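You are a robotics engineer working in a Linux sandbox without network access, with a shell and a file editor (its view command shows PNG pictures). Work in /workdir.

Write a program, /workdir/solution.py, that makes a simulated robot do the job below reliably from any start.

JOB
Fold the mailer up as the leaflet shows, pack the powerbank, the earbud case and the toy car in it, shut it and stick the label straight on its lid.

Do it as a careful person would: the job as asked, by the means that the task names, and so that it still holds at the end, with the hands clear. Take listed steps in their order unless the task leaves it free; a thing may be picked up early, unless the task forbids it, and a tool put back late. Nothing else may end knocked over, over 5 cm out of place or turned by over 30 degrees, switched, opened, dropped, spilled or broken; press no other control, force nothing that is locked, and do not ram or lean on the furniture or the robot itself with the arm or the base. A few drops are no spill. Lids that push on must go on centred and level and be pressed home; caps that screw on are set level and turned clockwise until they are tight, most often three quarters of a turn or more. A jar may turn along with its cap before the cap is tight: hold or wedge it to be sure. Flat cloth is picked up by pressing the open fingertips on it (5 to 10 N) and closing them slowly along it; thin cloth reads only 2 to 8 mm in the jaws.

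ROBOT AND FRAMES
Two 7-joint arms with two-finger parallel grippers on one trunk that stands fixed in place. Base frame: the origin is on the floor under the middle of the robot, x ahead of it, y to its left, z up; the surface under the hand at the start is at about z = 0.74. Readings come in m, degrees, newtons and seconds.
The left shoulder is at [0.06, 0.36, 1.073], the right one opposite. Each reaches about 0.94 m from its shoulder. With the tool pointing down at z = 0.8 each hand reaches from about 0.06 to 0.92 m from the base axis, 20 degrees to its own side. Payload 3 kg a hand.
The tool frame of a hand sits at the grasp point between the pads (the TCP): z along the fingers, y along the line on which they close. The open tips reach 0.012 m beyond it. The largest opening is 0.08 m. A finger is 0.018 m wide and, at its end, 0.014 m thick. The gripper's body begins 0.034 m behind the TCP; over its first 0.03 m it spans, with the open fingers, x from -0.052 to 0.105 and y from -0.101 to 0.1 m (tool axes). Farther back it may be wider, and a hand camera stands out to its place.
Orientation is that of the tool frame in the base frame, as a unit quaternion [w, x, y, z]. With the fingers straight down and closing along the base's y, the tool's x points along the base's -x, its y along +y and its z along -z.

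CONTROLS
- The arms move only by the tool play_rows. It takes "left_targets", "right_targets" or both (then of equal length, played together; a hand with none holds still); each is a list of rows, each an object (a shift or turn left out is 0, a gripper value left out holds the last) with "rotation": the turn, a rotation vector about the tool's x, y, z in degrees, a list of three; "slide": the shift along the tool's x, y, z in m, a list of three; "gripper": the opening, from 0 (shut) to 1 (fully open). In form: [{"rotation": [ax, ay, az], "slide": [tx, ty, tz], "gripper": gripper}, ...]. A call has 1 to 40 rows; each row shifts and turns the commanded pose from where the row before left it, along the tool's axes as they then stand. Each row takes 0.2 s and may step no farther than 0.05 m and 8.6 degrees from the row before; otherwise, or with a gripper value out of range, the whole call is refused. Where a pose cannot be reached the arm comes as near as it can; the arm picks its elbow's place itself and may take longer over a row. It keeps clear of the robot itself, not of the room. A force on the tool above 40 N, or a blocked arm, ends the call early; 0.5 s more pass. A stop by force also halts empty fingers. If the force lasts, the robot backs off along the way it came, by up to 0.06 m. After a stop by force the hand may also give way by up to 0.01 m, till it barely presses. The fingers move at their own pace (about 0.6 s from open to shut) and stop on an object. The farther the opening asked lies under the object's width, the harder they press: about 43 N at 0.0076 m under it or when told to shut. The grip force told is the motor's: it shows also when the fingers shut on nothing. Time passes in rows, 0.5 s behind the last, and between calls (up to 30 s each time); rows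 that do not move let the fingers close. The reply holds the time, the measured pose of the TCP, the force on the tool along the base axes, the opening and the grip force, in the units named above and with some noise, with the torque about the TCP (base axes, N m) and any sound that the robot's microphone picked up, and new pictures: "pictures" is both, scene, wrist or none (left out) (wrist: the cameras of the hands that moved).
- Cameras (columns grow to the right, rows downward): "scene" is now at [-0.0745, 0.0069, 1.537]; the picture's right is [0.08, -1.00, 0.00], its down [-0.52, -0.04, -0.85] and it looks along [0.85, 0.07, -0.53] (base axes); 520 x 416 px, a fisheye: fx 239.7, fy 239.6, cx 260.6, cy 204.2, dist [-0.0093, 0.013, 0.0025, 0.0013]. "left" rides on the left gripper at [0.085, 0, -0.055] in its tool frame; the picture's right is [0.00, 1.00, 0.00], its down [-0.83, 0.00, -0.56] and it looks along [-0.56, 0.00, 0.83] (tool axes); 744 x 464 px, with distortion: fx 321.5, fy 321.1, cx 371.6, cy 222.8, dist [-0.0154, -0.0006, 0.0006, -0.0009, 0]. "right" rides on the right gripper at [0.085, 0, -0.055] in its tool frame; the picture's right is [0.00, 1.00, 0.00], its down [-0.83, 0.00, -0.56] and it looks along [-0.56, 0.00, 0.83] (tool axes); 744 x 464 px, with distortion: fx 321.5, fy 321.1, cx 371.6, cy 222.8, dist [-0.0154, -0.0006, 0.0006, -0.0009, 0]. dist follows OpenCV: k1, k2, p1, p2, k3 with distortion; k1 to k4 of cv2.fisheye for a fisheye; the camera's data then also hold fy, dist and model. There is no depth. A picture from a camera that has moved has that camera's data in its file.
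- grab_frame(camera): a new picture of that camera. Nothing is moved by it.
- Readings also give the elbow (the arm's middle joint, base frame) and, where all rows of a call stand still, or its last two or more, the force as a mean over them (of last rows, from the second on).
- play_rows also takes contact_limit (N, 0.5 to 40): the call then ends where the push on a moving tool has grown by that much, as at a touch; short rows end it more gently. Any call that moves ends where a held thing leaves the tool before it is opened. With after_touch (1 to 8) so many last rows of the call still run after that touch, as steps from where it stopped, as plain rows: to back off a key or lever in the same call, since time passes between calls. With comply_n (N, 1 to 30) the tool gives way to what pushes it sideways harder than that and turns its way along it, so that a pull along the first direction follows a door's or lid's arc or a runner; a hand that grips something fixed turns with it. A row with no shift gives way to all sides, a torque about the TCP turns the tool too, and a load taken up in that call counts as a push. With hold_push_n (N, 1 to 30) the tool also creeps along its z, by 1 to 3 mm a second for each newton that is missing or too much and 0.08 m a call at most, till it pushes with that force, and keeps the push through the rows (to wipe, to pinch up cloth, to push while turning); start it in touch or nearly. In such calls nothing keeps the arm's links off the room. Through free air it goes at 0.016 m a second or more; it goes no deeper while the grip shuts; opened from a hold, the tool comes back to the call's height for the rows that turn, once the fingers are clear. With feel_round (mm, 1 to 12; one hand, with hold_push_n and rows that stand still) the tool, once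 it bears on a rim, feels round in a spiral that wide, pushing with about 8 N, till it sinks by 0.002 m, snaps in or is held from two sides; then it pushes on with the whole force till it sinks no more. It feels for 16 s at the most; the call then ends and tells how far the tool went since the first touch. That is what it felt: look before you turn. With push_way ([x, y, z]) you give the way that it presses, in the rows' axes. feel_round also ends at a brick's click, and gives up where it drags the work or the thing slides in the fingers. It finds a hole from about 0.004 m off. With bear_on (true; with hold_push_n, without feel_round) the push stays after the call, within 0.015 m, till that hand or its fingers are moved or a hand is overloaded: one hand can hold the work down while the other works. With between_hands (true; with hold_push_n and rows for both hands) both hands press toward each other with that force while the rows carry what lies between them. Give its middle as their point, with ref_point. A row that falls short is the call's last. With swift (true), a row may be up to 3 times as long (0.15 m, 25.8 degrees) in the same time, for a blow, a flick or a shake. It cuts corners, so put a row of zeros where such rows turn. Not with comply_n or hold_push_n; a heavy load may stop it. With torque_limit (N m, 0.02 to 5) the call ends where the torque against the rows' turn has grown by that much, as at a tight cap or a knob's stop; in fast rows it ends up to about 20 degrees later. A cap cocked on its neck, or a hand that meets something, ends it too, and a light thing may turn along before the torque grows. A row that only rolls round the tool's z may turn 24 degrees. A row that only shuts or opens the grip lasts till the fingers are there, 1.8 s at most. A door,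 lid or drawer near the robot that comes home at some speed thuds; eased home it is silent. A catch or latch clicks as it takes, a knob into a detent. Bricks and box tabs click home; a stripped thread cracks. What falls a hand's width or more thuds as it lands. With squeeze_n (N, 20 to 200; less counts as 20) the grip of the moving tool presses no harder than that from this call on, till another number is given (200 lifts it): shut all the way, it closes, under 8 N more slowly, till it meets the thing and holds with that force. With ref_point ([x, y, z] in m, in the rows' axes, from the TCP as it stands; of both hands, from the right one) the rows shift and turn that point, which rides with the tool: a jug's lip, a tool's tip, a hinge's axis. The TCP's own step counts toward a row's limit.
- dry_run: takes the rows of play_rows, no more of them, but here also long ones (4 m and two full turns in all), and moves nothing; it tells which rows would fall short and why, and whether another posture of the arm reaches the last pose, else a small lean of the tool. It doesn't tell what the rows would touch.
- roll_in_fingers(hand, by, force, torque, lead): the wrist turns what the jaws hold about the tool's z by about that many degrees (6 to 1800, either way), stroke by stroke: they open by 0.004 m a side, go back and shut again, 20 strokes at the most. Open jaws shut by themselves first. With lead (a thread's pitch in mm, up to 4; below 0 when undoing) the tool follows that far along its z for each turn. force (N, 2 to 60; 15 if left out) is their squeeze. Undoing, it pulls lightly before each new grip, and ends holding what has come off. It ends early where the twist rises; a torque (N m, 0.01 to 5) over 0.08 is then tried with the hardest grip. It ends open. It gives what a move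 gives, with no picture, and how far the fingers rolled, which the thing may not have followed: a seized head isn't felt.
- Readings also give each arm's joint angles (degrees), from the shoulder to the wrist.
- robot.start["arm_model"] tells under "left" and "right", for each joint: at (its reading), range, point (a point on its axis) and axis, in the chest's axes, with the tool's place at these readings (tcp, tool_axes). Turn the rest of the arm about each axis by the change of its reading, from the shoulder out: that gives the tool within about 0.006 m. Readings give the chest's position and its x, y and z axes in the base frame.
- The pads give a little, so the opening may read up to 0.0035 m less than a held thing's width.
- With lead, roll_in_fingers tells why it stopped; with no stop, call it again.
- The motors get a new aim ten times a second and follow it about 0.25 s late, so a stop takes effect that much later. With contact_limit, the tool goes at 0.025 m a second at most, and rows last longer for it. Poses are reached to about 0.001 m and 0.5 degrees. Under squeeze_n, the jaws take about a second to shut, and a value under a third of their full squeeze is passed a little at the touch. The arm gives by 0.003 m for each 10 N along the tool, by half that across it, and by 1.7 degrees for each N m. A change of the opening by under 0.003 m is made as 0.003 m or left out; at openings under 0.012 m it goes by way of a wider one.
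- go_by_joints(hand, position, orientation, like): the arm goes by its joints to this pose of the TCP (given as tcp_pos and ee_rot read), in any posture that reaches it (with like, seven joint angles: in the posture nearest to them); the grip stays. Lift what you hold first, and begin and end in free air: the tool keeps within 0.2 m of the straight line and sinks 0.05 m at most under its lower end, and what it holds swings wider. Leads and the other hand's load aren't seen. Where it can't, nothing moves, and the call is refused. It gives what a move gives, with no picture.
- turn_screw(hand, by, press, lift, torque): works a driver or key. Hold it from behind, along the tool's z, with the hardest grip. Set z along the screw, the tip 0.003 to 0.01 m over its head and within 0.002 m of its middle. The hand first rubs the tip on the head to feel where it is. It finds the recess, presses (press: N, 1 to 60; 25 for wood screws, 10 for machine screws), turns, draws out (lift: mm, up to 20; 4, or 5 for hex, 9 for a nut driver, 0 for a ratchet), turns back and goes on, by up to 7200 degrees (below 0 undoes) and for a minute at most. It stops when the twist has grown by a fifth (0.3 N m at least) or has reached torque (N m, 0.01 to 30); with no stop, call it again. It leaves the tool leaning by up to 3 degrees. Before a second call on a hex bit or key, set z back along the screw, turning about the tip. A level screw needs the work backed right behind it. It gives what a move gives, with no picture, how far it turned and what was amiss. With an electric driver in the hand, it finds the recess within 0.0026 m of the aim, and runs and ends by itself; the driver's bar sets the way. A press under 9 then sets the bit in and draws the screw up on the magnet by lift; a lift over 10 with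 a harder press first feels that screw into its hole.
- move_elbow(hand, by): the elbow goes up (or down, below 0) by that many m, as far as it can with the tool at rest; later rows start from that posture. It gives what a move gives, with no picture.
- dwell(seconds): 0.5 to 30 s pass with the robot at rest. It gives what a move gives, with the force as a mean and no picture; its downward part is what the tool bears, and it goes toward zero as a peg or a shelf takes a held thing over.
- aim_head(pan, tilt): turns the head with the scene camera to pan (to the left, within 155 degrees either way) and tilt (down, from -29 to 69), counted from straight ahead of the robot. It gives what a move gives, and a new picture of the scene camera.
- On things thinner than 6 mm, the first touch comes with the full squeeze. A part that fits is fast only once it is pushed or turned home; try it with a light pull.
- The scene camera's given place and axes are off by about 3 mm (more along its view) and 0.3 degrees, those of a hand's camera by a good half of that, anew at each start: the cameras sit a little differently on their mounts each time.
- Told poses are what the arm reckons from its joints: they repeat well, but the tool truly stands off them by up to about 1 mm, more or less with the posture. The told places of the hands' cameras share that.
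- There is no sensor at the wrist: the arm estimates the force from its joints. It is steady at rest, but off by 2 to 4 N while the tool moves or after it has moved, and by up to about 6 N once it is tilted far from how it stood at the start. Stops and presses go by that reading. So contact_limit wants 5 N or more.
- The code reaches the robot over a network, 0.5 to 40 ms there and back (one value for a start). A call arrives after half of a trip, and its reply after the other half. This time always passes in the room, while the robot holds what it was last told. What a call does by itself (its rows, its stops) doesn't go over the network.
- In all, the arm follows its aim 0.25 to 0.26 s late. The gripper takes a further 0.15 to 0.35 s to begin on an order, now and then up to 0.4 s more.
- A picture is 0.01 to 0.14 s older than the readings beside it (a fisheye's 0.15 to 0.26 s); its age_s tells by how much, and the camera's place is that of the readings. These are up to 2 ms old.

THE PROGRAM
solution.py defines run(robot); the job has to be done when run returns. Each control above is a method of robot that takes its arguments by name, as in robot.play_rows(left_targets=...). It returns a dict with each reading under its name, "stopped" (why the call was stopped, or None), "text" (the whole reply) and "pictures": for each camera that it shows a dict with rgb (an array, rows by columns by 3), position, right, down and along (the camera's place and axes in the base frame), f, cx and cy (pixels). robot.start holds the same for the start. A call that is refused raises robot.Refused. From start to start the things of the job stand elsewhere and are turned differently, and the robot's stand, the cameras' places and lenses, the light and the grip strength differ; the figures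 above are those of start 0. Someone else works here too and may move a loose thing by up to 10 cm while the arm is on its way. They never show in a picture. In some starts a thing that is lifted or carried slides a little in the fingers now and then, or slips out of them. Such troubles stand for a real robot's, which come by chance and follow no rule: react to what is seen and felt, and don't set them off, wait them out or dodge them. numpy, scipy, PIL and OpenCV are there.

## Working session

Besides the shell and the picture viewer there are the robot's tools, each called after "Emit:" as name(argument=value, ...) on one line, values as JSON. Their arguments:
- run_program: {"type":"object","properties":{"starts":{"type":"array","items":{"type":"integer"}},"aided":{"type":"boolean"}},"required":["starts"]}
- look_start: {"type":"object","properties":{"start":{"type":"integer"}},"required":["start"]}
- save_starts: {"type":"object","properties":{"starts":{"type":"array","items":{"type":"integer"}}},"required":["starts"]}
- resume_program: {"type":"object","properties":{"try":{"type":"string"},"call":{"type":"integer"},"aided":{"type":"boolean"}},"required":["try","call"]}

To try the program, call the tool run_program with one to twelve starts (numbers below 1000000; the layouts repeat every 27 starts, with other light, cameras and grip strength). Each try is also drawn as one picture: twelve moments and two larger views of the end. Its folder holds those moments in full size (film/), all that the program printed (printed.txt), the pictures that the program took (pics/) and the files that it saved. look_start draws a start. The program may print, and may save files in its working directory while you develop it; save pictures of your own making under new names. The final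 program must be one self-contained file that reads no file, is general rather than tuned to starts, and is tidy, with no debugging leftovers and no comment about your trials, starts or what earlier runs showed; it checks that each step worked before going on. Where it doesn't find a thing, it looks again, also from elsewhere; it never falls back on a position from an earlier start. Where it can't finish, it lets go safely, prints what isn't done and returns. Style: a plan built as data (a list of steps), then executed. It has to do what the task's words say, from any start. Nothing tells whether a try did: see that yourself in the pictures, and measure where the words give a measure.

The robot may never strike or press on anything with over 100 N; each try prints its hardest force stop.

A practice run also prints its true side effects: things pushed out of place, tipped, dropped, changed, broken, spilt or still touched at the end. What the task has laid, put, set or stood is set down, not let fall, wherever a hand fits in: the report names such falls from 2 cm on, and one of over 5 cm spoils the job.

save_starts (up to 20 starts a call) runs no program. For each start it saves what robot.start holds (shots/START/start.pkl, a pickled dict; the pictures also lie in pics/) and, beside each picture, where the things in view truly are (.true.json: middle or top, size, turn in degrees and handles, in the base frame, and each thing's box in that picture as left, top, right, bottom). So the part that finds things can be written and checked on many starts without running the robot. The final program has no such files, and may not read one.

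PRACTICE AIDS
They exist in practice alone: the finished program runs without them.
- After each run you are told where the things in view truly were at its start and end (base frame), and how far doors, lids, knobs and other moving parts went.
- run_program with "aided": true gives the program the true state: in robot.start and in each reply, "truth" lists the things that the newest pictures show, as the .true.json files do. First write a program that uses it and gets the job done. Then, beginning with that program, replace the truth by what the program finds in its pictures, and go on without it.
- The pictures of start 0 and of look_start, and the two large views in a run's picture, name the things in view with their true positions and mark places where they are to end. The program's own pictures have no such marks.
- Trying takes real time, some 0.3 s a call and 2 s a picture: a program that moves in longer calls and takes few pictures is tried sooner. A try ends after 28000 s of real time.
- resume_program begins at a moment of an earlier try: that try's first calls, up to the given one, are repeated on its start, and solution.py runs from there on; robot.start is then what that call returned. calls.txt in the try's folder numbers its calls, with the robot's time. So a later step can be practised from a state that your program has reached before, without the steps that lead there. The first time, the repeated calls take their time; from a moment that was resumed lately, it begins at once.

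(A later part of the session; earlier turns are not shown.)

```bash
cd /workdir && ls && wc -l dev/*.py
```

```text
dev
last
pics
runs
shots
solution.py
start0
v
   34 dev/arm.py
  127 dev/base.py
   15 dev/boxed.py
   18 dev/e1.py
   36 dev/e2.py
   40 dev/e3.py
   30 dev/e4.py
   25 dev/e5.py
  282 dev/fold.py
   14 dev/k1.py
   11 dev/lay.py
   12 dev/lay2.py
   14 dev/m1.py
  239 dev/mock.py
   20 dev/mrun.py
   30 dev/vis.py
  947 total
```

```bash
cd /workdir && cat dev/base.py && cat dev/mk && cat last
```

```text
import numpy as np
import cv2
np.set_printoptions(suppress=True, linewidth=200)
import pickle, re
from scipy.spatial.transform import Rotation as Rot

def log(*a):
    with open('log.txt', 'a') as f: print(*a, file=f)

def unit(v):
    v = np.asarray(v, float)
    return v / np.linalg.norm(v)

def quat_to_mat(q):
    return Rot.from_quat([q[1], q[2], q[3], q[0]]).as_matrix()

def mat_to_quat(R):
    x, y, z, w = Rot.from_matrix(R).as_quat()
    return [float(w), float(x), float(y), float(z)]

def rot(axis, deg):
    return Rot.from_rotvec(unit(axis) * np.radians(deg)).as_matrix()

def sind(a): return np.sin(np.radians(a))
def cosd(a): return np.cos(np.radians(a))
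X, Y, Z = np.eye(3)
DOWN = np.diag([-1.0, 1.0, -1.0])
L, R_ = 'left', 'right'

def extra(r):
    skip = ('stops so far', 'clock', 'left_tcp', 'left_ee', 'left_ft', 'left_w', 'left_g', 'left_j', 'left_el', 'left joints', 'right_tcp', 'right_ee', 'right_ft', 'right_w', 'right_g', 'right_j', 'right_el', 'right joints', 'chest', 'head pan', 'left_mean', 'right_mean', 'left_still', 'right_still')
    return [l[:260] for l in r['text'].split('\n') if not l.startswith(skip)]

HIDE = ('BE', 'FE', 'IW', 'OW', 'WT')
class Abort(Exception): pass
class Bot:
    soft = False
    def __init__(s, robot):
        s.r = robot
        s.last = robot.start
        if 'left_tcp_pos' not in s.last: s.last = robot.dwell(seconds=0.5)
        s.cmd = {h: s.pose(h) for h in ('left', 'right')}
        s.F = None
    def pose(s, h):
        return np.array(s.last[h + '_tcp_pos'], float), quat_to_mat(s.last[h + '_ee_rot'])
    def rows(s, start, poses, grip=None):
        out = []
        p, R = start
        for pz in poses:
            q, S = pz[:2]
            row = {'slide': (R.T @ (q - p)).tolist(), 'rotation': Rot.from_matrix(R.T @ S).as_rotvec(degrees=True).tolist()}
            if grip is not None: row['gripper'] = grip
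            if len(pz) > 2 and pz[2] is not None: row['gripper'] = float(np.clip(pz[2], 0, 1))
            out.append(row)
            p, R = q, S
        return out
    def line(s, a, b, step=0.04, turn=8):
        rv = Rot.from_matrix(a[1].T @ b[1]).as_rotvec()
        n = max(1, int(np.ceil(max(np.linalg.norm(b[0] - a[0]) / step, np.degrees(np.linalg.norm(rv)) / turn))))
        return [(a[0] + (b[0] - a[0]) * k / n, a[1] @ Rot.from_rotvec(rv * k / n).as_matrix()) + tuple(b[2:]) for k in range(1, n + 1)]
    def play(s, paths, grip=None, **kw):
        n = len(next(iter(paths.values())))
        for i in range(0, n, 40):
            args = {h + '_targets': s.rows(s.cmd[h], P[i:i + 40], grip) for h, P in paths.items()}
            s.last = s.r.play_rows(**args, **kw)
            e = extra(s.last)
            if e: log('  !', [l for l in e if 'as much as was asked' not in l] or 'touch')
            if 'left the tool' in (s.last['stopped'] or ''):
                k = i + int(re.search(r'row (\d+)', s.last['stopped']).group(1)) - 1
                s.cmd = {h: s.pose(h) for h in s.cmd}
                return s.play({h: P[k:] for h, P in paths.items()}, grip, **kw)
            if any('out of reach' in l for l in e) and not s.soft: s.st('ABORT'); raise Abort
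            bad = s.last['stopped'] or any('short' in l or 'reach' in l for l in e) or 'hold_push_n' in kw
            for h, P in paths.items():
                s.cmd[h] = s.pose(h) if bad else P[i:i + 40][-1][:2]
            if s.last['stopped']: s.cmd = {h: s.pose(h) for h in s.cmd}
            if bad and 'hold_push_n' not in kw: break
        return s.last
    def move(s, h, p, R=None, grip=None, step=0.04, turn=8, **kw):
        a = s.cmd[h]
        b = (np.array(p, float), a[1] if R is None else R)
        return s.play({h: s.line(a, b, step, turn)}, grip, **kw)
    def path(s, h, poses, grip=None, step=0.04, turn=8, **kw):
        a = s.cmd[h]; full = []
        for b in poses:
            b = (np.array(b[0], float),) + tuple(b[1:])
            full += s.line(a, b, step, turn); a = b
        return s.play({h: full}, grip, **kw)
    def grip(s, h, g, **kw):
        return s.play({h: [s.cmd[h]]}, g, **kw)
    def joints(s, h, p, R, like=None):
        s.last = s.r.go_by_joints(hand=h, position=[float(x) for x in p], orientation=mat_to_quat(R), **({'like': like} if like else {}))
        e = extra(s.last)
        if e: log('  !', e)
        s.cmd[h] = (np.array(p), R)
    def press(s, h, n=12, **kw):
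        s.play({h: [s.cmd[h]] * 4}, hold_push_n=n, bear_on=True, **kw)
    def st(s, tag=''):
        f = lambda v, k='%.1f': ' '.join(k % x for x in v)
        log(tag, 't%.0f' % s.last['clock'], *['%s[%s] f[%s] w%.0f' % (h[0].upper(), f(s.F.loc(s.last[h + '_tcp_pos'])), f(s.F.R.T @ s.last[h + '_ft_force'], '%.0f'), s.last[h + '_width'] * 1000) for h in (L, R_)], *['J' + h[0] + '[' + f(s.last[h + '_joint angles'], '%.0f') + ']' for h in (L, R_) if len(s.last[h + '_joint angles'])])
    def truth(s, cam='scene', tag=''):
        T = {}
        for c in cam.split():
            T.update({t['name']: t for t in s.r.grab_frame(camera=c)['truth']})
        ab = lambda n: ''.join(w[0] for w in n.split()[1:]).upper()
        log('     >', tag, ' '.join('%s=%.0f' % (ab(n), t['now']) for n, t in sorted(T.items()) if abs(t.get('now', 0)) > 0.9 and ab(n)[1:] not in HIDE), [T['mailer'][k] for k in ('centre', 'yaw', 'tilt')] if 'mailer' in T else '')
        return T

class Fr:
    def __init__(s, c, yaw, z=0.74):
        s.o = np.array([c[0], c[1], z]); s.R = rot(Z, yaw)
    def p(s, u, v, w): return s.o + s.R @ np.array([u, v, w]) / 1000
    def loc(s, p): return (s.R.T @ (np.array(p) - s.o) * 1000).round(1)
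    def tool(s, z, x):
        z = unit(z); x = np.array(x, float); x = unit(x - z * (x @ z))
        return s.R @ np.stack([x, np.cross(z, x), z], 1)

HAND = {1: R_, -1: L}
def grip_pose(F, tip, yaw=0, lean=0, pitch=0, at=(0, 0, 12), gap=None, side=1):
    """tool point `at` (mm) placed at mailer point tip; for the right hand, mirrored by side=-1.
    yaw 0: camera toward front (y along -u), 90: camera outward; lean: top outward; pitch: top toward lid"""
    R = rot(X, -pitch) @ rot(Y, lean * side) @ rot(Z, yaw * side) @ np.array([[0, -1, 0], [-1, 0, 0], [0, 0, -1.]])
    p = np.array([tip[0] * side, tip[1], tip[2]]) - R @ np.array([at[0], at[1] * side, at[2]])
    return (F.p(*p), F.R @ R, None if gap is None else gap / 80)

def frame(t):
    F = Fr(t['centre'], t['yaw']); return Fr(F.p(0, -59 * (1 - cosd(t['tilt'])), 0), t['yaw'])
#!/bin/bash
# dev/mk "step;step"  -> solution.py for an aided real run
cd /workdir; cat dev/base.py dev/fold.py > solution.py
cat >> solution.py <<X

def run(robot):
    b = Bot(robot)
    for n in """$1""".split(';'):
        log('==', n, b.last['clock'])
        T = b.truth('scene left right'); b.F = frame(T['mailer']) if 'mailer' in T else b.F
        try: eval(n if '(' in n else n + '(b)')
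        except Abort: log(b.last['left_joint angles'], b.last['right_joint angles']); return
X
#!/bin/bash
d=$(ls -d /workdir/runs/* | tail -1); echo $d; date; cat $d/log.txt $d/printed.txt 2>/dev/null| cut -c1-${1:-300}
```

```bash
cd /workdir && cat dev/fold.py
```

```text
def hold(b, s, u, v, yaw=90, lean=0, pitch=0, gap=80, n=26, w=2.8, above=100):
    G = lambda w: grip_pose(b.F, (u, v, w), yaw, lean, pitch, (9 if lean else -9 if pitch else 0, 0, 12), gap, s)
    h = HAND[s]
    b.path(h, [G(w + above), G(w + 20)]); b.path(h, [G(w + 4)], step=0.008)
    b.path(h, [G(w - n * 0.32)], step=0.0012); b.st('hold')

def rise(b, s, dz=110):
    h = HAND[s]; b.move(h, b.cmd[h][0] + [0, 0, dz / 1000], step=0.02)

def park(b, *sides, yaw=45):
    for s in sides:
        h = HAND[s]; p, R = b.cmd[h]; w = max(b.F.loc(p)[2], 150)
        b.path(h, [(b.F.p(*b.F.loc(p)[:2], w), R), grip_pose(b.F, (270, -20, w), yaw, side=s)])

def touch(b, h, G, w0=4, w1=-3):
    b.path(h, [G(w0)], step=0.01)
    b.path(h, [G(w1)], step=0.001, contact_limit=6)
    dw = (b.pose(h)[0][2] - G(0)[0][2]) * 1000; b.st('touch %.1f' % dw)
    return dw

def front1(b):
    park(b, 1, -1)
    hold(b, -1, 74, 84, lean=14)
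    G = lambda v, w: grip_pose(b.F, (-25, v, w), -8, 0, 0, (-9, 47, 12), 80)
    b.path(R_, [G(-130, 100), G(-130, -6)])
    b.path(R_, [G(-120, -6)] + [G(-59 - 61 * cosd(a), 63 * sind(a) - 6 - max(0, a - 40) * .1) for a in range(3, 70, 3)], step=0.004); b.st(); b.truth()
    b.path(R_, [G(-59 - 63 * cosd(a), 63 * sind(a) - 12) for a in range(60, 20, -10)] + [G(-128, 12)], step=0.01); b.truth()

def front2(b, peak=143):
    rise(b, -1, 25)
    hold(b, -1, 50, 200, above=20, lean=8)
    G = lambda v, w: grip_pose(b.F, (-25, v, w), -8, 0, 0, (-9, 47, 12), 80)
    arc = lambda a, r=54: G(-59 - r * cosd(a) - 1.4 * sind(a), 1.4 + r * sind(a) - 1.4 * cosd(a))
    b.path(R_, [G(-59 - 62 * cosd(a), 63 * sind(a) - 8) for a in range(22, 91, 5)] + [arc(a, 55 - (a - 90) * .1) for a in [*range(95, 126, 5), *range(127, peak + 1, 2)]], step=0.006); b.st(); b.truth()
    b.path(R_, [arc(a, 52) for a in range(peak, 50, -10)], step=0.01); b.truth()
    park(b, 1); rise(b, -1, 60)

def about(F, pose, point, axis, deg):
    S = F.R @ rot(axis, deg) @ F.R.T; o = F.p(*point)
    return (o + S @ (pose[0] - o), S @ pose[1]) + tuple(pose[2:])

def on_front(b, s, u, a, h, gap, lean=0, yaw=90):
    return grip_pose(b.F, (u, -59 - h * cosd(a), 1.4 + h * sind(a)), yaw, lean, a - 90, (0, 0, 0), gap, s)

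def back0(b, a=71, swing=64):
    hold(b, -1, 86, 159, n=18)
    P = lambda h, gap: on_front(b, 1, 85, a, h, gap, 6)
    b.path(R_, [P(130, 40), P(85, 40)]); b.path(R_, [P(52, 40)], step=.01); b.grip(R_, 0); b.st('pinch')
    S = lambda f: about(b.F, P(52, 0), (0, 59, 1.4), X, -f)
    b.path(R_, [S(f) for f in range(2, swing + 1, 2)]); b.st(); b.truth()
    b.path(R_, [S(f) for f in range(swing - 3, -1, -3)]); b.st(); b.truth()
    h = b.cmd[L]; b.path(L, [about(b.F, h, (0, 59, 1.4), X, f) for f in range(1, 24, 2)], step=.005); rise(b, -1, 80); b.truth()
    b.path(R_, [S(f) for f in range(2, 19, 2)]);
    b.grip(R_, .5); b.path(R_, [about(b.F, P(100, 40), (0, 59, 1.4), X, -18)]); b.truth()

def hook(b, th, bend=10, off=0, out=0, r=137):
    n = th + bend
    d = 11.7 * max(cosd(n), 0) + 15.3 * max(-cosd(n), 0) + 14 * abs(sind(n)) + 1.4 + off
    return grip_pose(b.F, (87 + out, 59 + 63 * cosd(th) + r * cosd(n) + d * sind(n), 1.4 + 63 * sind(th) + r * sind(n) - d * cosd(n)), -90, 50, 0, (0, 0, -3), 0, -1)

def back1(b, rest=19):
    b.path(L, [grip_pose(b.F, (200, 150, 190), 0, 0, side=-1), grip_pose(b.F, (180, 230, 170), -90, 40, gap=0, side=-1)])
    G = lambda w: grip_pose(b.F, (40, -24, w), 0, 0, 0, gap=80)
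    b.path(R_, [G(150)]); b.path(R_, [G(10)], step=.008)
    hold(b, 1, 40, -32, 0, n=18, above=20)
    b.path(L, [hook(b, rest, 0, 12, 40), hook(b, rest, 0, 12)], step=.015); b.st(); b.truth()
    b.path(L, [hook(b, a) for a in range(rest - 8, 92, 3)], step=.012); b.st(); b.truth()
    b.path(L, [hook(b, a) for a in range(87, 25, -5)], step=.02); b.st(); b.truth()

def back2(b, peak=137):
    rise(b, 1, 80); hold(b, 1, 215, 0, gap=74, n=22, above=80)
    b.path(L, [hook(b, a) for a in range(30, 121, 3)], step=.012); b.st(); b.truth()
    b.path(L, [hook(b, a) for a in range(123, peak + 1, 2)], step=.012); b.st(); b.truth('scene right')
    b.path(L, [hook(b, a) for a in range(peak - 4, 48, -5)], step=.02); b.st(); b.truth('scene right')

def back3(b):
    b.path(L, [hook(b, 48, out=90)]); b.path(L, [grip_pose(b.F, (260, 60, 180), 0, 0, side=-1)]); rise(b, 1, 100)

def ramp(x, x0, x1, y0=0., y1=1.): return float(np.interp(x, [x0, x1], [y0, y1]))

def ear_point(t, a, e, s=43, h=17):
    """t=-1 front, +1 back: point of the ear's outer face and the way that it is pushed"""
    up, inw = np.array([0, t * cosd(a), sind(a)]), np.array([0, -t * sind(a), cosd(a)])
    n = -sind(e) * X + cosd(e) * inw
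    return np.array([100, 59 * t, 1.4]) + h * up + s * (cosd(e) * X + sind(e) * inw) - 1.4 * n, n

def push(b, side, point, way, yaw, lean, pitch, gap, finger=0):
    """pose whose foremost fingertip corner along `way` lies at `point`"""
    R = grip_pose(Fr((0, 0), 0), (0, 0, 0), yaw, lean, pitch)[1]; d = np.clip(R.T @ way * 4, -1, 1)
    mid, half = (finger * (gap / 2 + 7), 7) if finger else (0, 14)
    return grip_pose(b.F, point, yaw, lean, pitch, (9 * d[0], mid + half * d[1], 12), gap, side)

def ears(b, s, end=176, aw=(70, 64)):
    h = HAND[s]
    hold(b, -s, 200, 0, gap=74, n=22, lean=8)
    def G(e, up=0, out=0, load=1):
        p, n = ear_point(1, aw[1] + load * 7 * cosd(e), e, ramp(e, 0, 60, 48, 43))
        return push(b, s, p + Z * up + X * out, n, ramp(e, 35, 125, 90, 0), ramp(e, 30, 100, 25, 6), ramp(e, 0, 90, 20, 0), 44, -1)
    b.path(h, [G(0, 90, 40), G(-20, 5, 40)]); b.path(h, [G(-20, 0, 4)], step=.015)
    b.path(h, [G(e) for e in range(-10, 91, 5)], step=.008)
    b.path(h, [G(e) for e in range(96, end + 1, 5)], step=.008); b.st(); b.truth('scene ' + h)
    H = lambda e, up=0: push(b, s, ear_point(1, aw[1], e)[0] + Z * up, ear_point(1, aw[1], e)[1], 0, 6, 0, 44, -1)
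    b.path(h, [H(e) for e in range(end - 10, 70, -10)] + [H(70, 90)], step=.015); b.truth('scene ' + h)
    def G(e, up=0, load=1):
        p, n = ear_point(-1, aw[0] + load * 9 * cosd(e), e)
        return push(b, s, p + Z * up, n, 0, 20, ramp(e, 30, 90, -10, 0), 0)
    b.path(h, [G(-40, 90), G(-40, 55)]); b.path(h, [G(-40), G(-20)], step=.015)
    b.path(h, [G(e) for e in range(-15, 91, 5)], step=.008)
    b.path(h, [G(e) for e in range(96, end + 1, 5)], step=.008); b.st(); b.truth('scene ' + h)
    b.path(h, [G(e, load=0) for e in range(end - 10, 60, -10)] + [G(65, 90)], step=.015); b.truth()
    park(b, s); rise(b, -s); b.truth()

def shift(b, x, y, a=71, s=1):
    h = HAND[s]
    P = lambda h, gap: on_front(b, s, 30, a, h, gap)
    b.path(h, [P(130, 40), P(85, 40)]); b.path(h, [P(54, 40)], step=.01); b.grip(h, 0)
    b.F = Fr((x, y), -90); b.path(h, [P(54.5, 0)], step=.01); b.grip(h, .5); b.path(h, [P(110, 40)]); park(b, s); b.truth()

def side_point(al, rho, r):
    d = lambda a: np.array([cosd(a), 0, sind(a)])
    n = d(al + rho + 90)
    return np.array([103, 0, 1.4]) + 63 * d(al) + 7 * d(al + rho / 2) + r * d(al + rho) - 1.4 * n, n

def side_hook(b, s, al, rho=0, out=0, v=-38):
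    return grip_pose(b.F, side_point(al, rho, 61)[0] + out * X + v * Y, -90, 45, 0, (9, 47, -5), 80, s)

def side_push(b, s, al, rho, r=45):
    p, n = side_point(al, rho, r)
    return push(b, s, p + Y * ramp(al, 45, 80, -38, 0), n, ramp(al, 45, 88, -90, 0), ramp(al, 45, 90, 45, 14) - ramp(rho, 12, 80, 0, 14), 0, 80, 1)

def side1(b, s, a=66, tilt=16):
    h, o = HAND[s], HAND[-s]
    P = lambda a, h, gap: on_front(b, -s, 24, a, h, gap)
    H = lambda *a: side_hook(b, s, *a)
    b.path(h, [grip_pose(b.F, (270, -30, 130), 0, 10, side=s), H(45, 0, 70), H(14, 0, 28)])
    b.path(o, [P(a, 130, 30), P(a, 85, 30)]); b.path(o, [P(a, 52, 30)], step=.01); b.grip(o, 0)
    T = lambda f: about(b.F, P(a + (tilt - f) * 0 + 14, 52, 0), (0, 59, 0), X, -f)
    b.path(o, [P(x, 52, 0) for x in range(a, a + 14, 3)] + [T(f) for f in range(0, tilt + 1, 2)]); b.st(); b.truth()
    b.path(h, [H(14)], step=.01)
    b.path(o, [T(f) for f in np.arange(tilt, -.6, -1.5)]); b.st(); b.truth()
    b.path(h, [H(x, ramp(x, 13, 30, 0, 12)) for x in range(14, 36, 3)] + [side_push(b, s, x, 12) for x in range(39, 88, 3)], step=.008); b.st(); b.truth('scene ' + h)
    b.path(h, [side_push(b, s, x, ramp(x, 40, 87, 0, 12)) for x in range(84, 30, -4)] + [H(28, 0, 40)], step=.012); b.st(); b.truth()
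    b.path(o, [P(x, 52, 0) for x in range(a + 14, a - 1, -3)]); b.grip(o, 30 / 80); b.path(o, [P(a, 85, 30), P(a, 130, 30)]); b.truth()

def wedge(b, s, u, v, w, gap):
    return about(b.F, grip_pose(b.F, (u, v, w), -90, 77, 0, (-9, 0, 4), gap, s), (u * s, v, w), Z, -13 * s)

def draw(b, s, a=68, r=66.3, gap=0):
    h, o = HAND[s], HAND[-s]
    P = lambda a, h, gap: on_front(b, -s, 30, a, h, gap)
    park(b, -s)
    D = lambda t, up=0: wedge(b, s, 102, 59 + r * cosd(t) - 14 - gap / 2, 1.4 + r * sind(t) + up, gap)
    end = np.degrees(np.arccos((gap / 2 - 45) / r))
    b.path(h, [grip_pose(b.F, (200, -20, 130), 0, 10, side=s), wedge(b, s, 170, 0, 90, gap)]); b.st()
    b.path(o, [P(a, 130, 30), P(a, 85, 30)]); b.path(o, [P(a, 52, 30)], step=.01); b.grip(o, 0)
    b.path(o, [P(x, 51.5, 0) for x in np.linspace(a, 92, 8)]); b.st(); b.truth()
    b.path(h, [D(96, 8)], step=.01); b.st()
    b.path(h, [D(t, ramp(t, end - 8, end, 0, 1)) for t in np.linspace(96, end, 30)], step=.002); b.st(); b.truth()
    b.grip(o, 30 / 80); b.path(o, [P(90, 85, 30), P(70, 130, 30)]); b.st(); b.truth()
    seat = (b.pose(h)[0][2] - D(end)[0][2]) * 1000
    H = lambda *a: side_hook(b, -s, *a)
    b.path(o, [grip_pose(b.F, (270, -30, 130), 0, 10, side=-s), H(45, 0, 70), H(16, 0, 28), H(16)]); b.truth()
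    b.path(h, [D(end, seat + 3.2)], step=.001); b.st(); b.truth()
    b.path(h, [D(end, seat - 3)], step=.001); b.st(); b.truth()
    b.path(o, [H(x) for x in range(16, 36, 3)] + [side_push(b, -s, x, ramp(x, 40, 87, 0, 12)) for x in range(39, 91, 3)], step=.008); b.st(); b.truth()

def side2(b, s, tilt=15):
    h, o = HAND[s], HAND[-s]
    b.path(h, [side_push(b, s, 91, x, ramp(x, 12, 80, 45, 53) - ramp(x, 80, 90, 0, 2)) for x in range(15, 91, 5)], step=.008); b.st(); b.truth('scene ' + h)
    def Q(rho, down=0):
        top = np.interp(rho, [90, 135, 155, 178], [70, 100, 100, 60]); d = lambda a: np.array([-sind(a), 0, cosd(a)])
        p = np.array([103, 0, 64.4]) + 7 * d(top) + ramp(rho, 90, 150, 46, 38) * d(rho) + 1.4 * d(rho - 90)
        lean = np.interp(rho, [100, 150, 160, 180], [0, tilt, tilt, 0])
        gap = min(80, (ramp(rho, 100, 135, 130, 105) - p[0] + 17.5 * sind(lean)) / cosd(lean) + max(0, 20 * sind(lean) - 2))
        return grip_pose(b.F, p - down * Z, 0, -lean, at=(0, gap / 2, 12), gap=gap, side=s)
    for lo in (90, 135, 150, 165):
        b.path(h, [Q(k) for k in range(lo + 3, max(lo + 16, 136), 3)]); b.st(lo + 15); b.truth('scene ' + h)
    b.grip(h, 0); b.st(); b.truth('scene ' + h)
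    for k in range(6):
        r = b.move(h, b.cmd[h][0] - [0, 0, .002], step=.001); b.st()
        if 'click' in r['text']: break
    b.truth('scene ' + h); b.grip(h, .5); rise(b, s); b.truth('scene ' + h)

def unwedge(b, s):
    b.path(HAND[s], [wedge(b, s, 105, 0, 62, 0), wedge(b, s, 170, 0, 90, 0), grip_pose(b.F, (270, -30, 130), 0, 10, side=s)]); b.truth()

def second(b, s, a=86, tilt=16):
    h, o = HAND[s], HAND[-s]
    P = lambda a, h, gap: on_front(b, -s, 72, a, h + 1, gap, 30, 90)
    H = lambda *a: side_hook(b, s, *a)
    b.path(h, [grip_pose(b.F, (270, -30, 130), 0, 10, side=s), H(45, 0, 70), H(14, 0, 28)])
    b.path(o, [P(a, 130, 30), P(a, 85, 30)]); b.path(o, [P(a, 52, 30)], step=.01); b.grip(o, 0)
    T = lambda f: about(b.F, P(a, 52, 0), (0, 59, 0), X, -f)
    b.path(o, [T(f) for f in range(0, tilt + 1, 2)]); b.st(); b.truth()
    b.path(h, [H(14)], step=.01)
    b.path(o, [T(f) for f in np.arange(tilt, -.6, -1.5)]); b.st(); b.truth()
    b.path(h, [H(x, ramp(x, 13, 30, 0, 12)) for x in range(14, 36, 3)] + [side_push(b, s, x, 12) for x in range(39, 91, 3)], step=.008); b.st(); b.truth('scene ' + h)
    side2(b, s)
    b.grip(o, 30 / 80); b.path(o, [P(a, 85, 30), P(a, 130, 30)]); park(b, 1, -1); b.truth()

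def pack(b):
    b.joints(L, [.5, .35, 1.0], DOWN, [0, -15, 0, 130, 0, 65, 0]); b.st()
    T = b.truth('scene left')
    for n, u, depth in (('powerbank', 4, 12), ('earbud case', -42, 14), ('toy car', 46, 15)):
        t = T[n]; c = np.array(t['centre']); top = t['foot_top_z'][1]; wd = t['size'][1] * 1000
        R = rot(Z, (t['yaw'] + 90) % 180 - 90) @ DOWN; z = top - depth / 1000 + .012
        b.path(L, [([c[0], c[1], 1.02], R), ([c[0], c[1], z + .05], R)], (wd + 24) / 80); b.truth('left')
        b.move(L, [c[0], c[1], z], step=.01); b.grip(L, 0); b.st(n); b.move(L, [c[0], c[1], 1.02], step=.04); b.st(); b.truth('left')
        G = lambda w: grip_pose(b.F, (u, 1, w))
        b.path(L, [G(270), G(100)]); b.path(L, [G(40)], step=.02); b.path(L, [G(25.5 if depth > 12 else 23.5)], step=.004); b.st(); b.grip(L, (wd + 5) / 80); b.st(); b.path(L, [G(270)], step=.03)
        log(b.truth('left').get(n))
    park(b, -1)

def on_lid(b, pose, phi, psi=None, down=0):
    if psi is not None: pose = about(b.F, pose, (0, 60, 178.9), X, psi)
    return about(b.F, (pose[0] - Z * down / 1000,) + pose[1:], (0, 60, 64.4), X, phi)

def grab_side(b, s):
    P = lambda w, gap: grip_pose(b.F, (100, -38 - (w - 44) * .15, w), 0, 0, -12, gap=gap, side=s); o = HAND[s]
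    b.path(o, [grip_pose(b.F, (230, -60, 150), gap=34, side=s), P(110, 34), P(75, 34)]); b.path(o, [P(44, 34)], step=.01); b.grip(o, 0)

def drop_side(b, s):
    P = lambda w, gap: grip_pose(b.F, (100, -38 - (w - 44) * .15, w), 0, 0, -12, gap=gap, side=s); o = HAND[s]
    b.grip(o, 34 / 80); b.path(o, [P(100, 34), grip_pose(b.F, (230, -60, 150), gap=34, side=s)])

def flap1(b, s=1, peak=92):
    h = HAND[s]
    S = lambda psi, gap, out=0: on_lid(b, grip_pose(b.F, (78 + out, 60, 178.9 + 42 + out * .3), -90, 84, 0, (0, 0, 0), gap, s), ramp(psi, 0, 15, 0, 9), psi, ramp(psi, 0, 10, 0, 1.2))
    b.path(h, [grip_pose(b.F, (250, 0, 220), 0, 20, side=s), S(0, 50, 50)]); b.path(h, [S(0, 50)], step=.02); b.grip(h, 0); b.st()
    b.path(h, [S(x, 0) for x in range(4, peak + 1, 4)]); b.st(); b.truth('scene')
    b.path(h, [S(x, 0) for x in range(peak, 44, -5)]); b.grip(h, .3); b.path(h, [S(45, 24, 50)]); b.truth('scene')

def curl(b, s, hinge, e0, a, yaw, lean, r, back=0, gap=None):
    d = lambda a: cosd(a) * e0 - sind(a) * Y
    edge = ramp(a, 85, 95, 14, 0)
    p = np.array(hinge) + (r + edge) * d(a) + 1.4 * d(a - 90)
    if gap is None: gap = np.clip(hinge[1] - p[1] + ramp(a, 90, 115, 18, 3), 0, 80) if a > 90 else r + 18
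    R = grip_pose(Fr((0, 0), 0), (0, 0, 0), yaw, lean)[1]
    return grip_pose(b.F, p + back * e0, yaw, lean, 0, at=(-9 * np.sign(R[:, 0] @ e0), -np.sign(R[1, 1]) * (gap / 2 + edge), 12), gap=gap, side=s)

def W(b, s, a, back=0, give=0): return curl(b, s, (92, 59.5 - give, 64.4 + 78), X, a, -90, 75, 36, back)

def wing(b, s, peak=104):
    h = HAND[s]; Q = lambda a, back=0: W(b, s, a, back, ramp(a, 0, 20, 0, 10) - ramp(a, 50, 95, 0, 10))
    b.path(h, [grip_pose(b.F, (240, 90, 200), -45, 30, side=s), Q(-20, 50), Q(-20)])
    b.path(h, [Q(x) for x in np.linspace(-10, peak, 24)]); b.st(); b.truth('scene')
    b.path(h, [W(b, s, x) for x in range(peak - 8, 25, -8)] + [W(b, s, 25, 50)]); b.truth('scene')

def both(b, f, xs, **kw): return b.play({HAND[s]: [f(s, x) for x in xs] for s in (1, -1)}, **kw)

def lower(b, peak=54, om=99):
    def V(s, a, phi=0, tau=22, back=0):
        d = lambda a: cosd(a) * X - sind(a) * Y
        p = np.array([92, 59.5, 64.4 + 78]) + 33 * d(a) + 1.4 * d(a - 90); gap = 38
        return on_lid(b, about(b.F, grip_pose(b.F, p, -90, 75, 0, (9, -gap / 2, 12 + back), gap, s), p * [s, 1, 1], Z, tau * s), phi)
    for s in (1, -1): b.path(HAND[s], [grip_pose(b.F, (240, 60, 190), -45, 30, side=s), V(s, 5, back=50)])
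    both(b, lambda s, x: V(s, 5, back=x), (30, 10, 0))
    both(b, V, np.linspace(10, om, 20)); b.st(); b.truth('scene')
    both(b, lambda s, x: V(s, om, x), np.linspace(2, peak, 22)); b.st(); b.truth('scene')
    both(b, lambda s, t: V(s, om - 20 * t, peak, 22 + 15 * t), np.linspace(.1, 1, 8)); b.st(); b.truth('scene')
    both(b, lambda s, x: V(s, om - 20, peak, 37, x), (3, 6, 10, 20, 40, 60, 80)); b.truth('scene left')
    park(b, 1, -1)

def shut(b, s=1, psi=109):
    h = HAND[s]; d = lambda a: np.array([0, -sind(a), cosd(a)]); o = np.array([-30, 59, 64.4])
    K = lambda v, back=0: about(b.F, grip_pose(b.F, (64, v, 56), -90, 72, 0, (9, -14, 12 + back), 0, -s), (-64 * s, v, 0), Z, -20 * s)
    b.path(HAND[-s], [grip_pose(b.F, (240, 60, 150), -45, 30, gap=0, side=-s), K(80, 60), K(70)]); b.path(HAND[-s], [K(61.5)], step=.003)
    A = lambda phi: o + 80 * d(phi) + 1.4 * d(phi - 90)
    T = lambda phi, pitch=0, gap=80, up=0: grip_pose(b.F, A(phi) + up * Z, 90, 0, pitch, (0, -gap / 2, 12), gap, s)
    def V(phi, psi, up=0):
        e = o + 114.5 * d(phi) + 33 * d(phi + psi) + 1.4 * d(phi + psi - 90) - A(phi)
        return T(phi, np.degrees(np.arctan2(e[2], -e[1])), np.linalg.norm(e), up)
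    b.path(h, [V(35, 50, 70), V(35, 50, 10)]); b.path(h, [V(x, 50) for x in range(35, 51, 3)], step=.005); b.st(); b.truth('scene')
    b.path(h, [V(50, x) for x in np.linspace(52, psi, 22)]); b.st(); b.truth('scene')
    for i in range(2):
        r = b.path(h, [V(x, ramp(x, 64, 70, psi, psi - 3)) for x in range(51 + 10 * i, 61 + 10 * i)]); b.st(); b.truth('scene')
    b.path(h, [V(70 + 6 * t, psi - 3 - 40 * t) for t in np.linspace(0.1, 1, 10)]); b.st(); b.truth('scene')
    b.path(HAND[-s], [K(70), K(80, 80)])
    for x in (80, 88, 91, 92, 93):
        r = b.path(h, [T(x, 0, 60)], step=.0015); b.st(); b.truth('scene')
    b.path(h, [T(x, 0, 60) for x in range(90, 70, -2)]); rise(b, s); b.truth('scene')
    park(b, 1, -1); b.truth('scene left right'); log(b.truth('scene').values())
```

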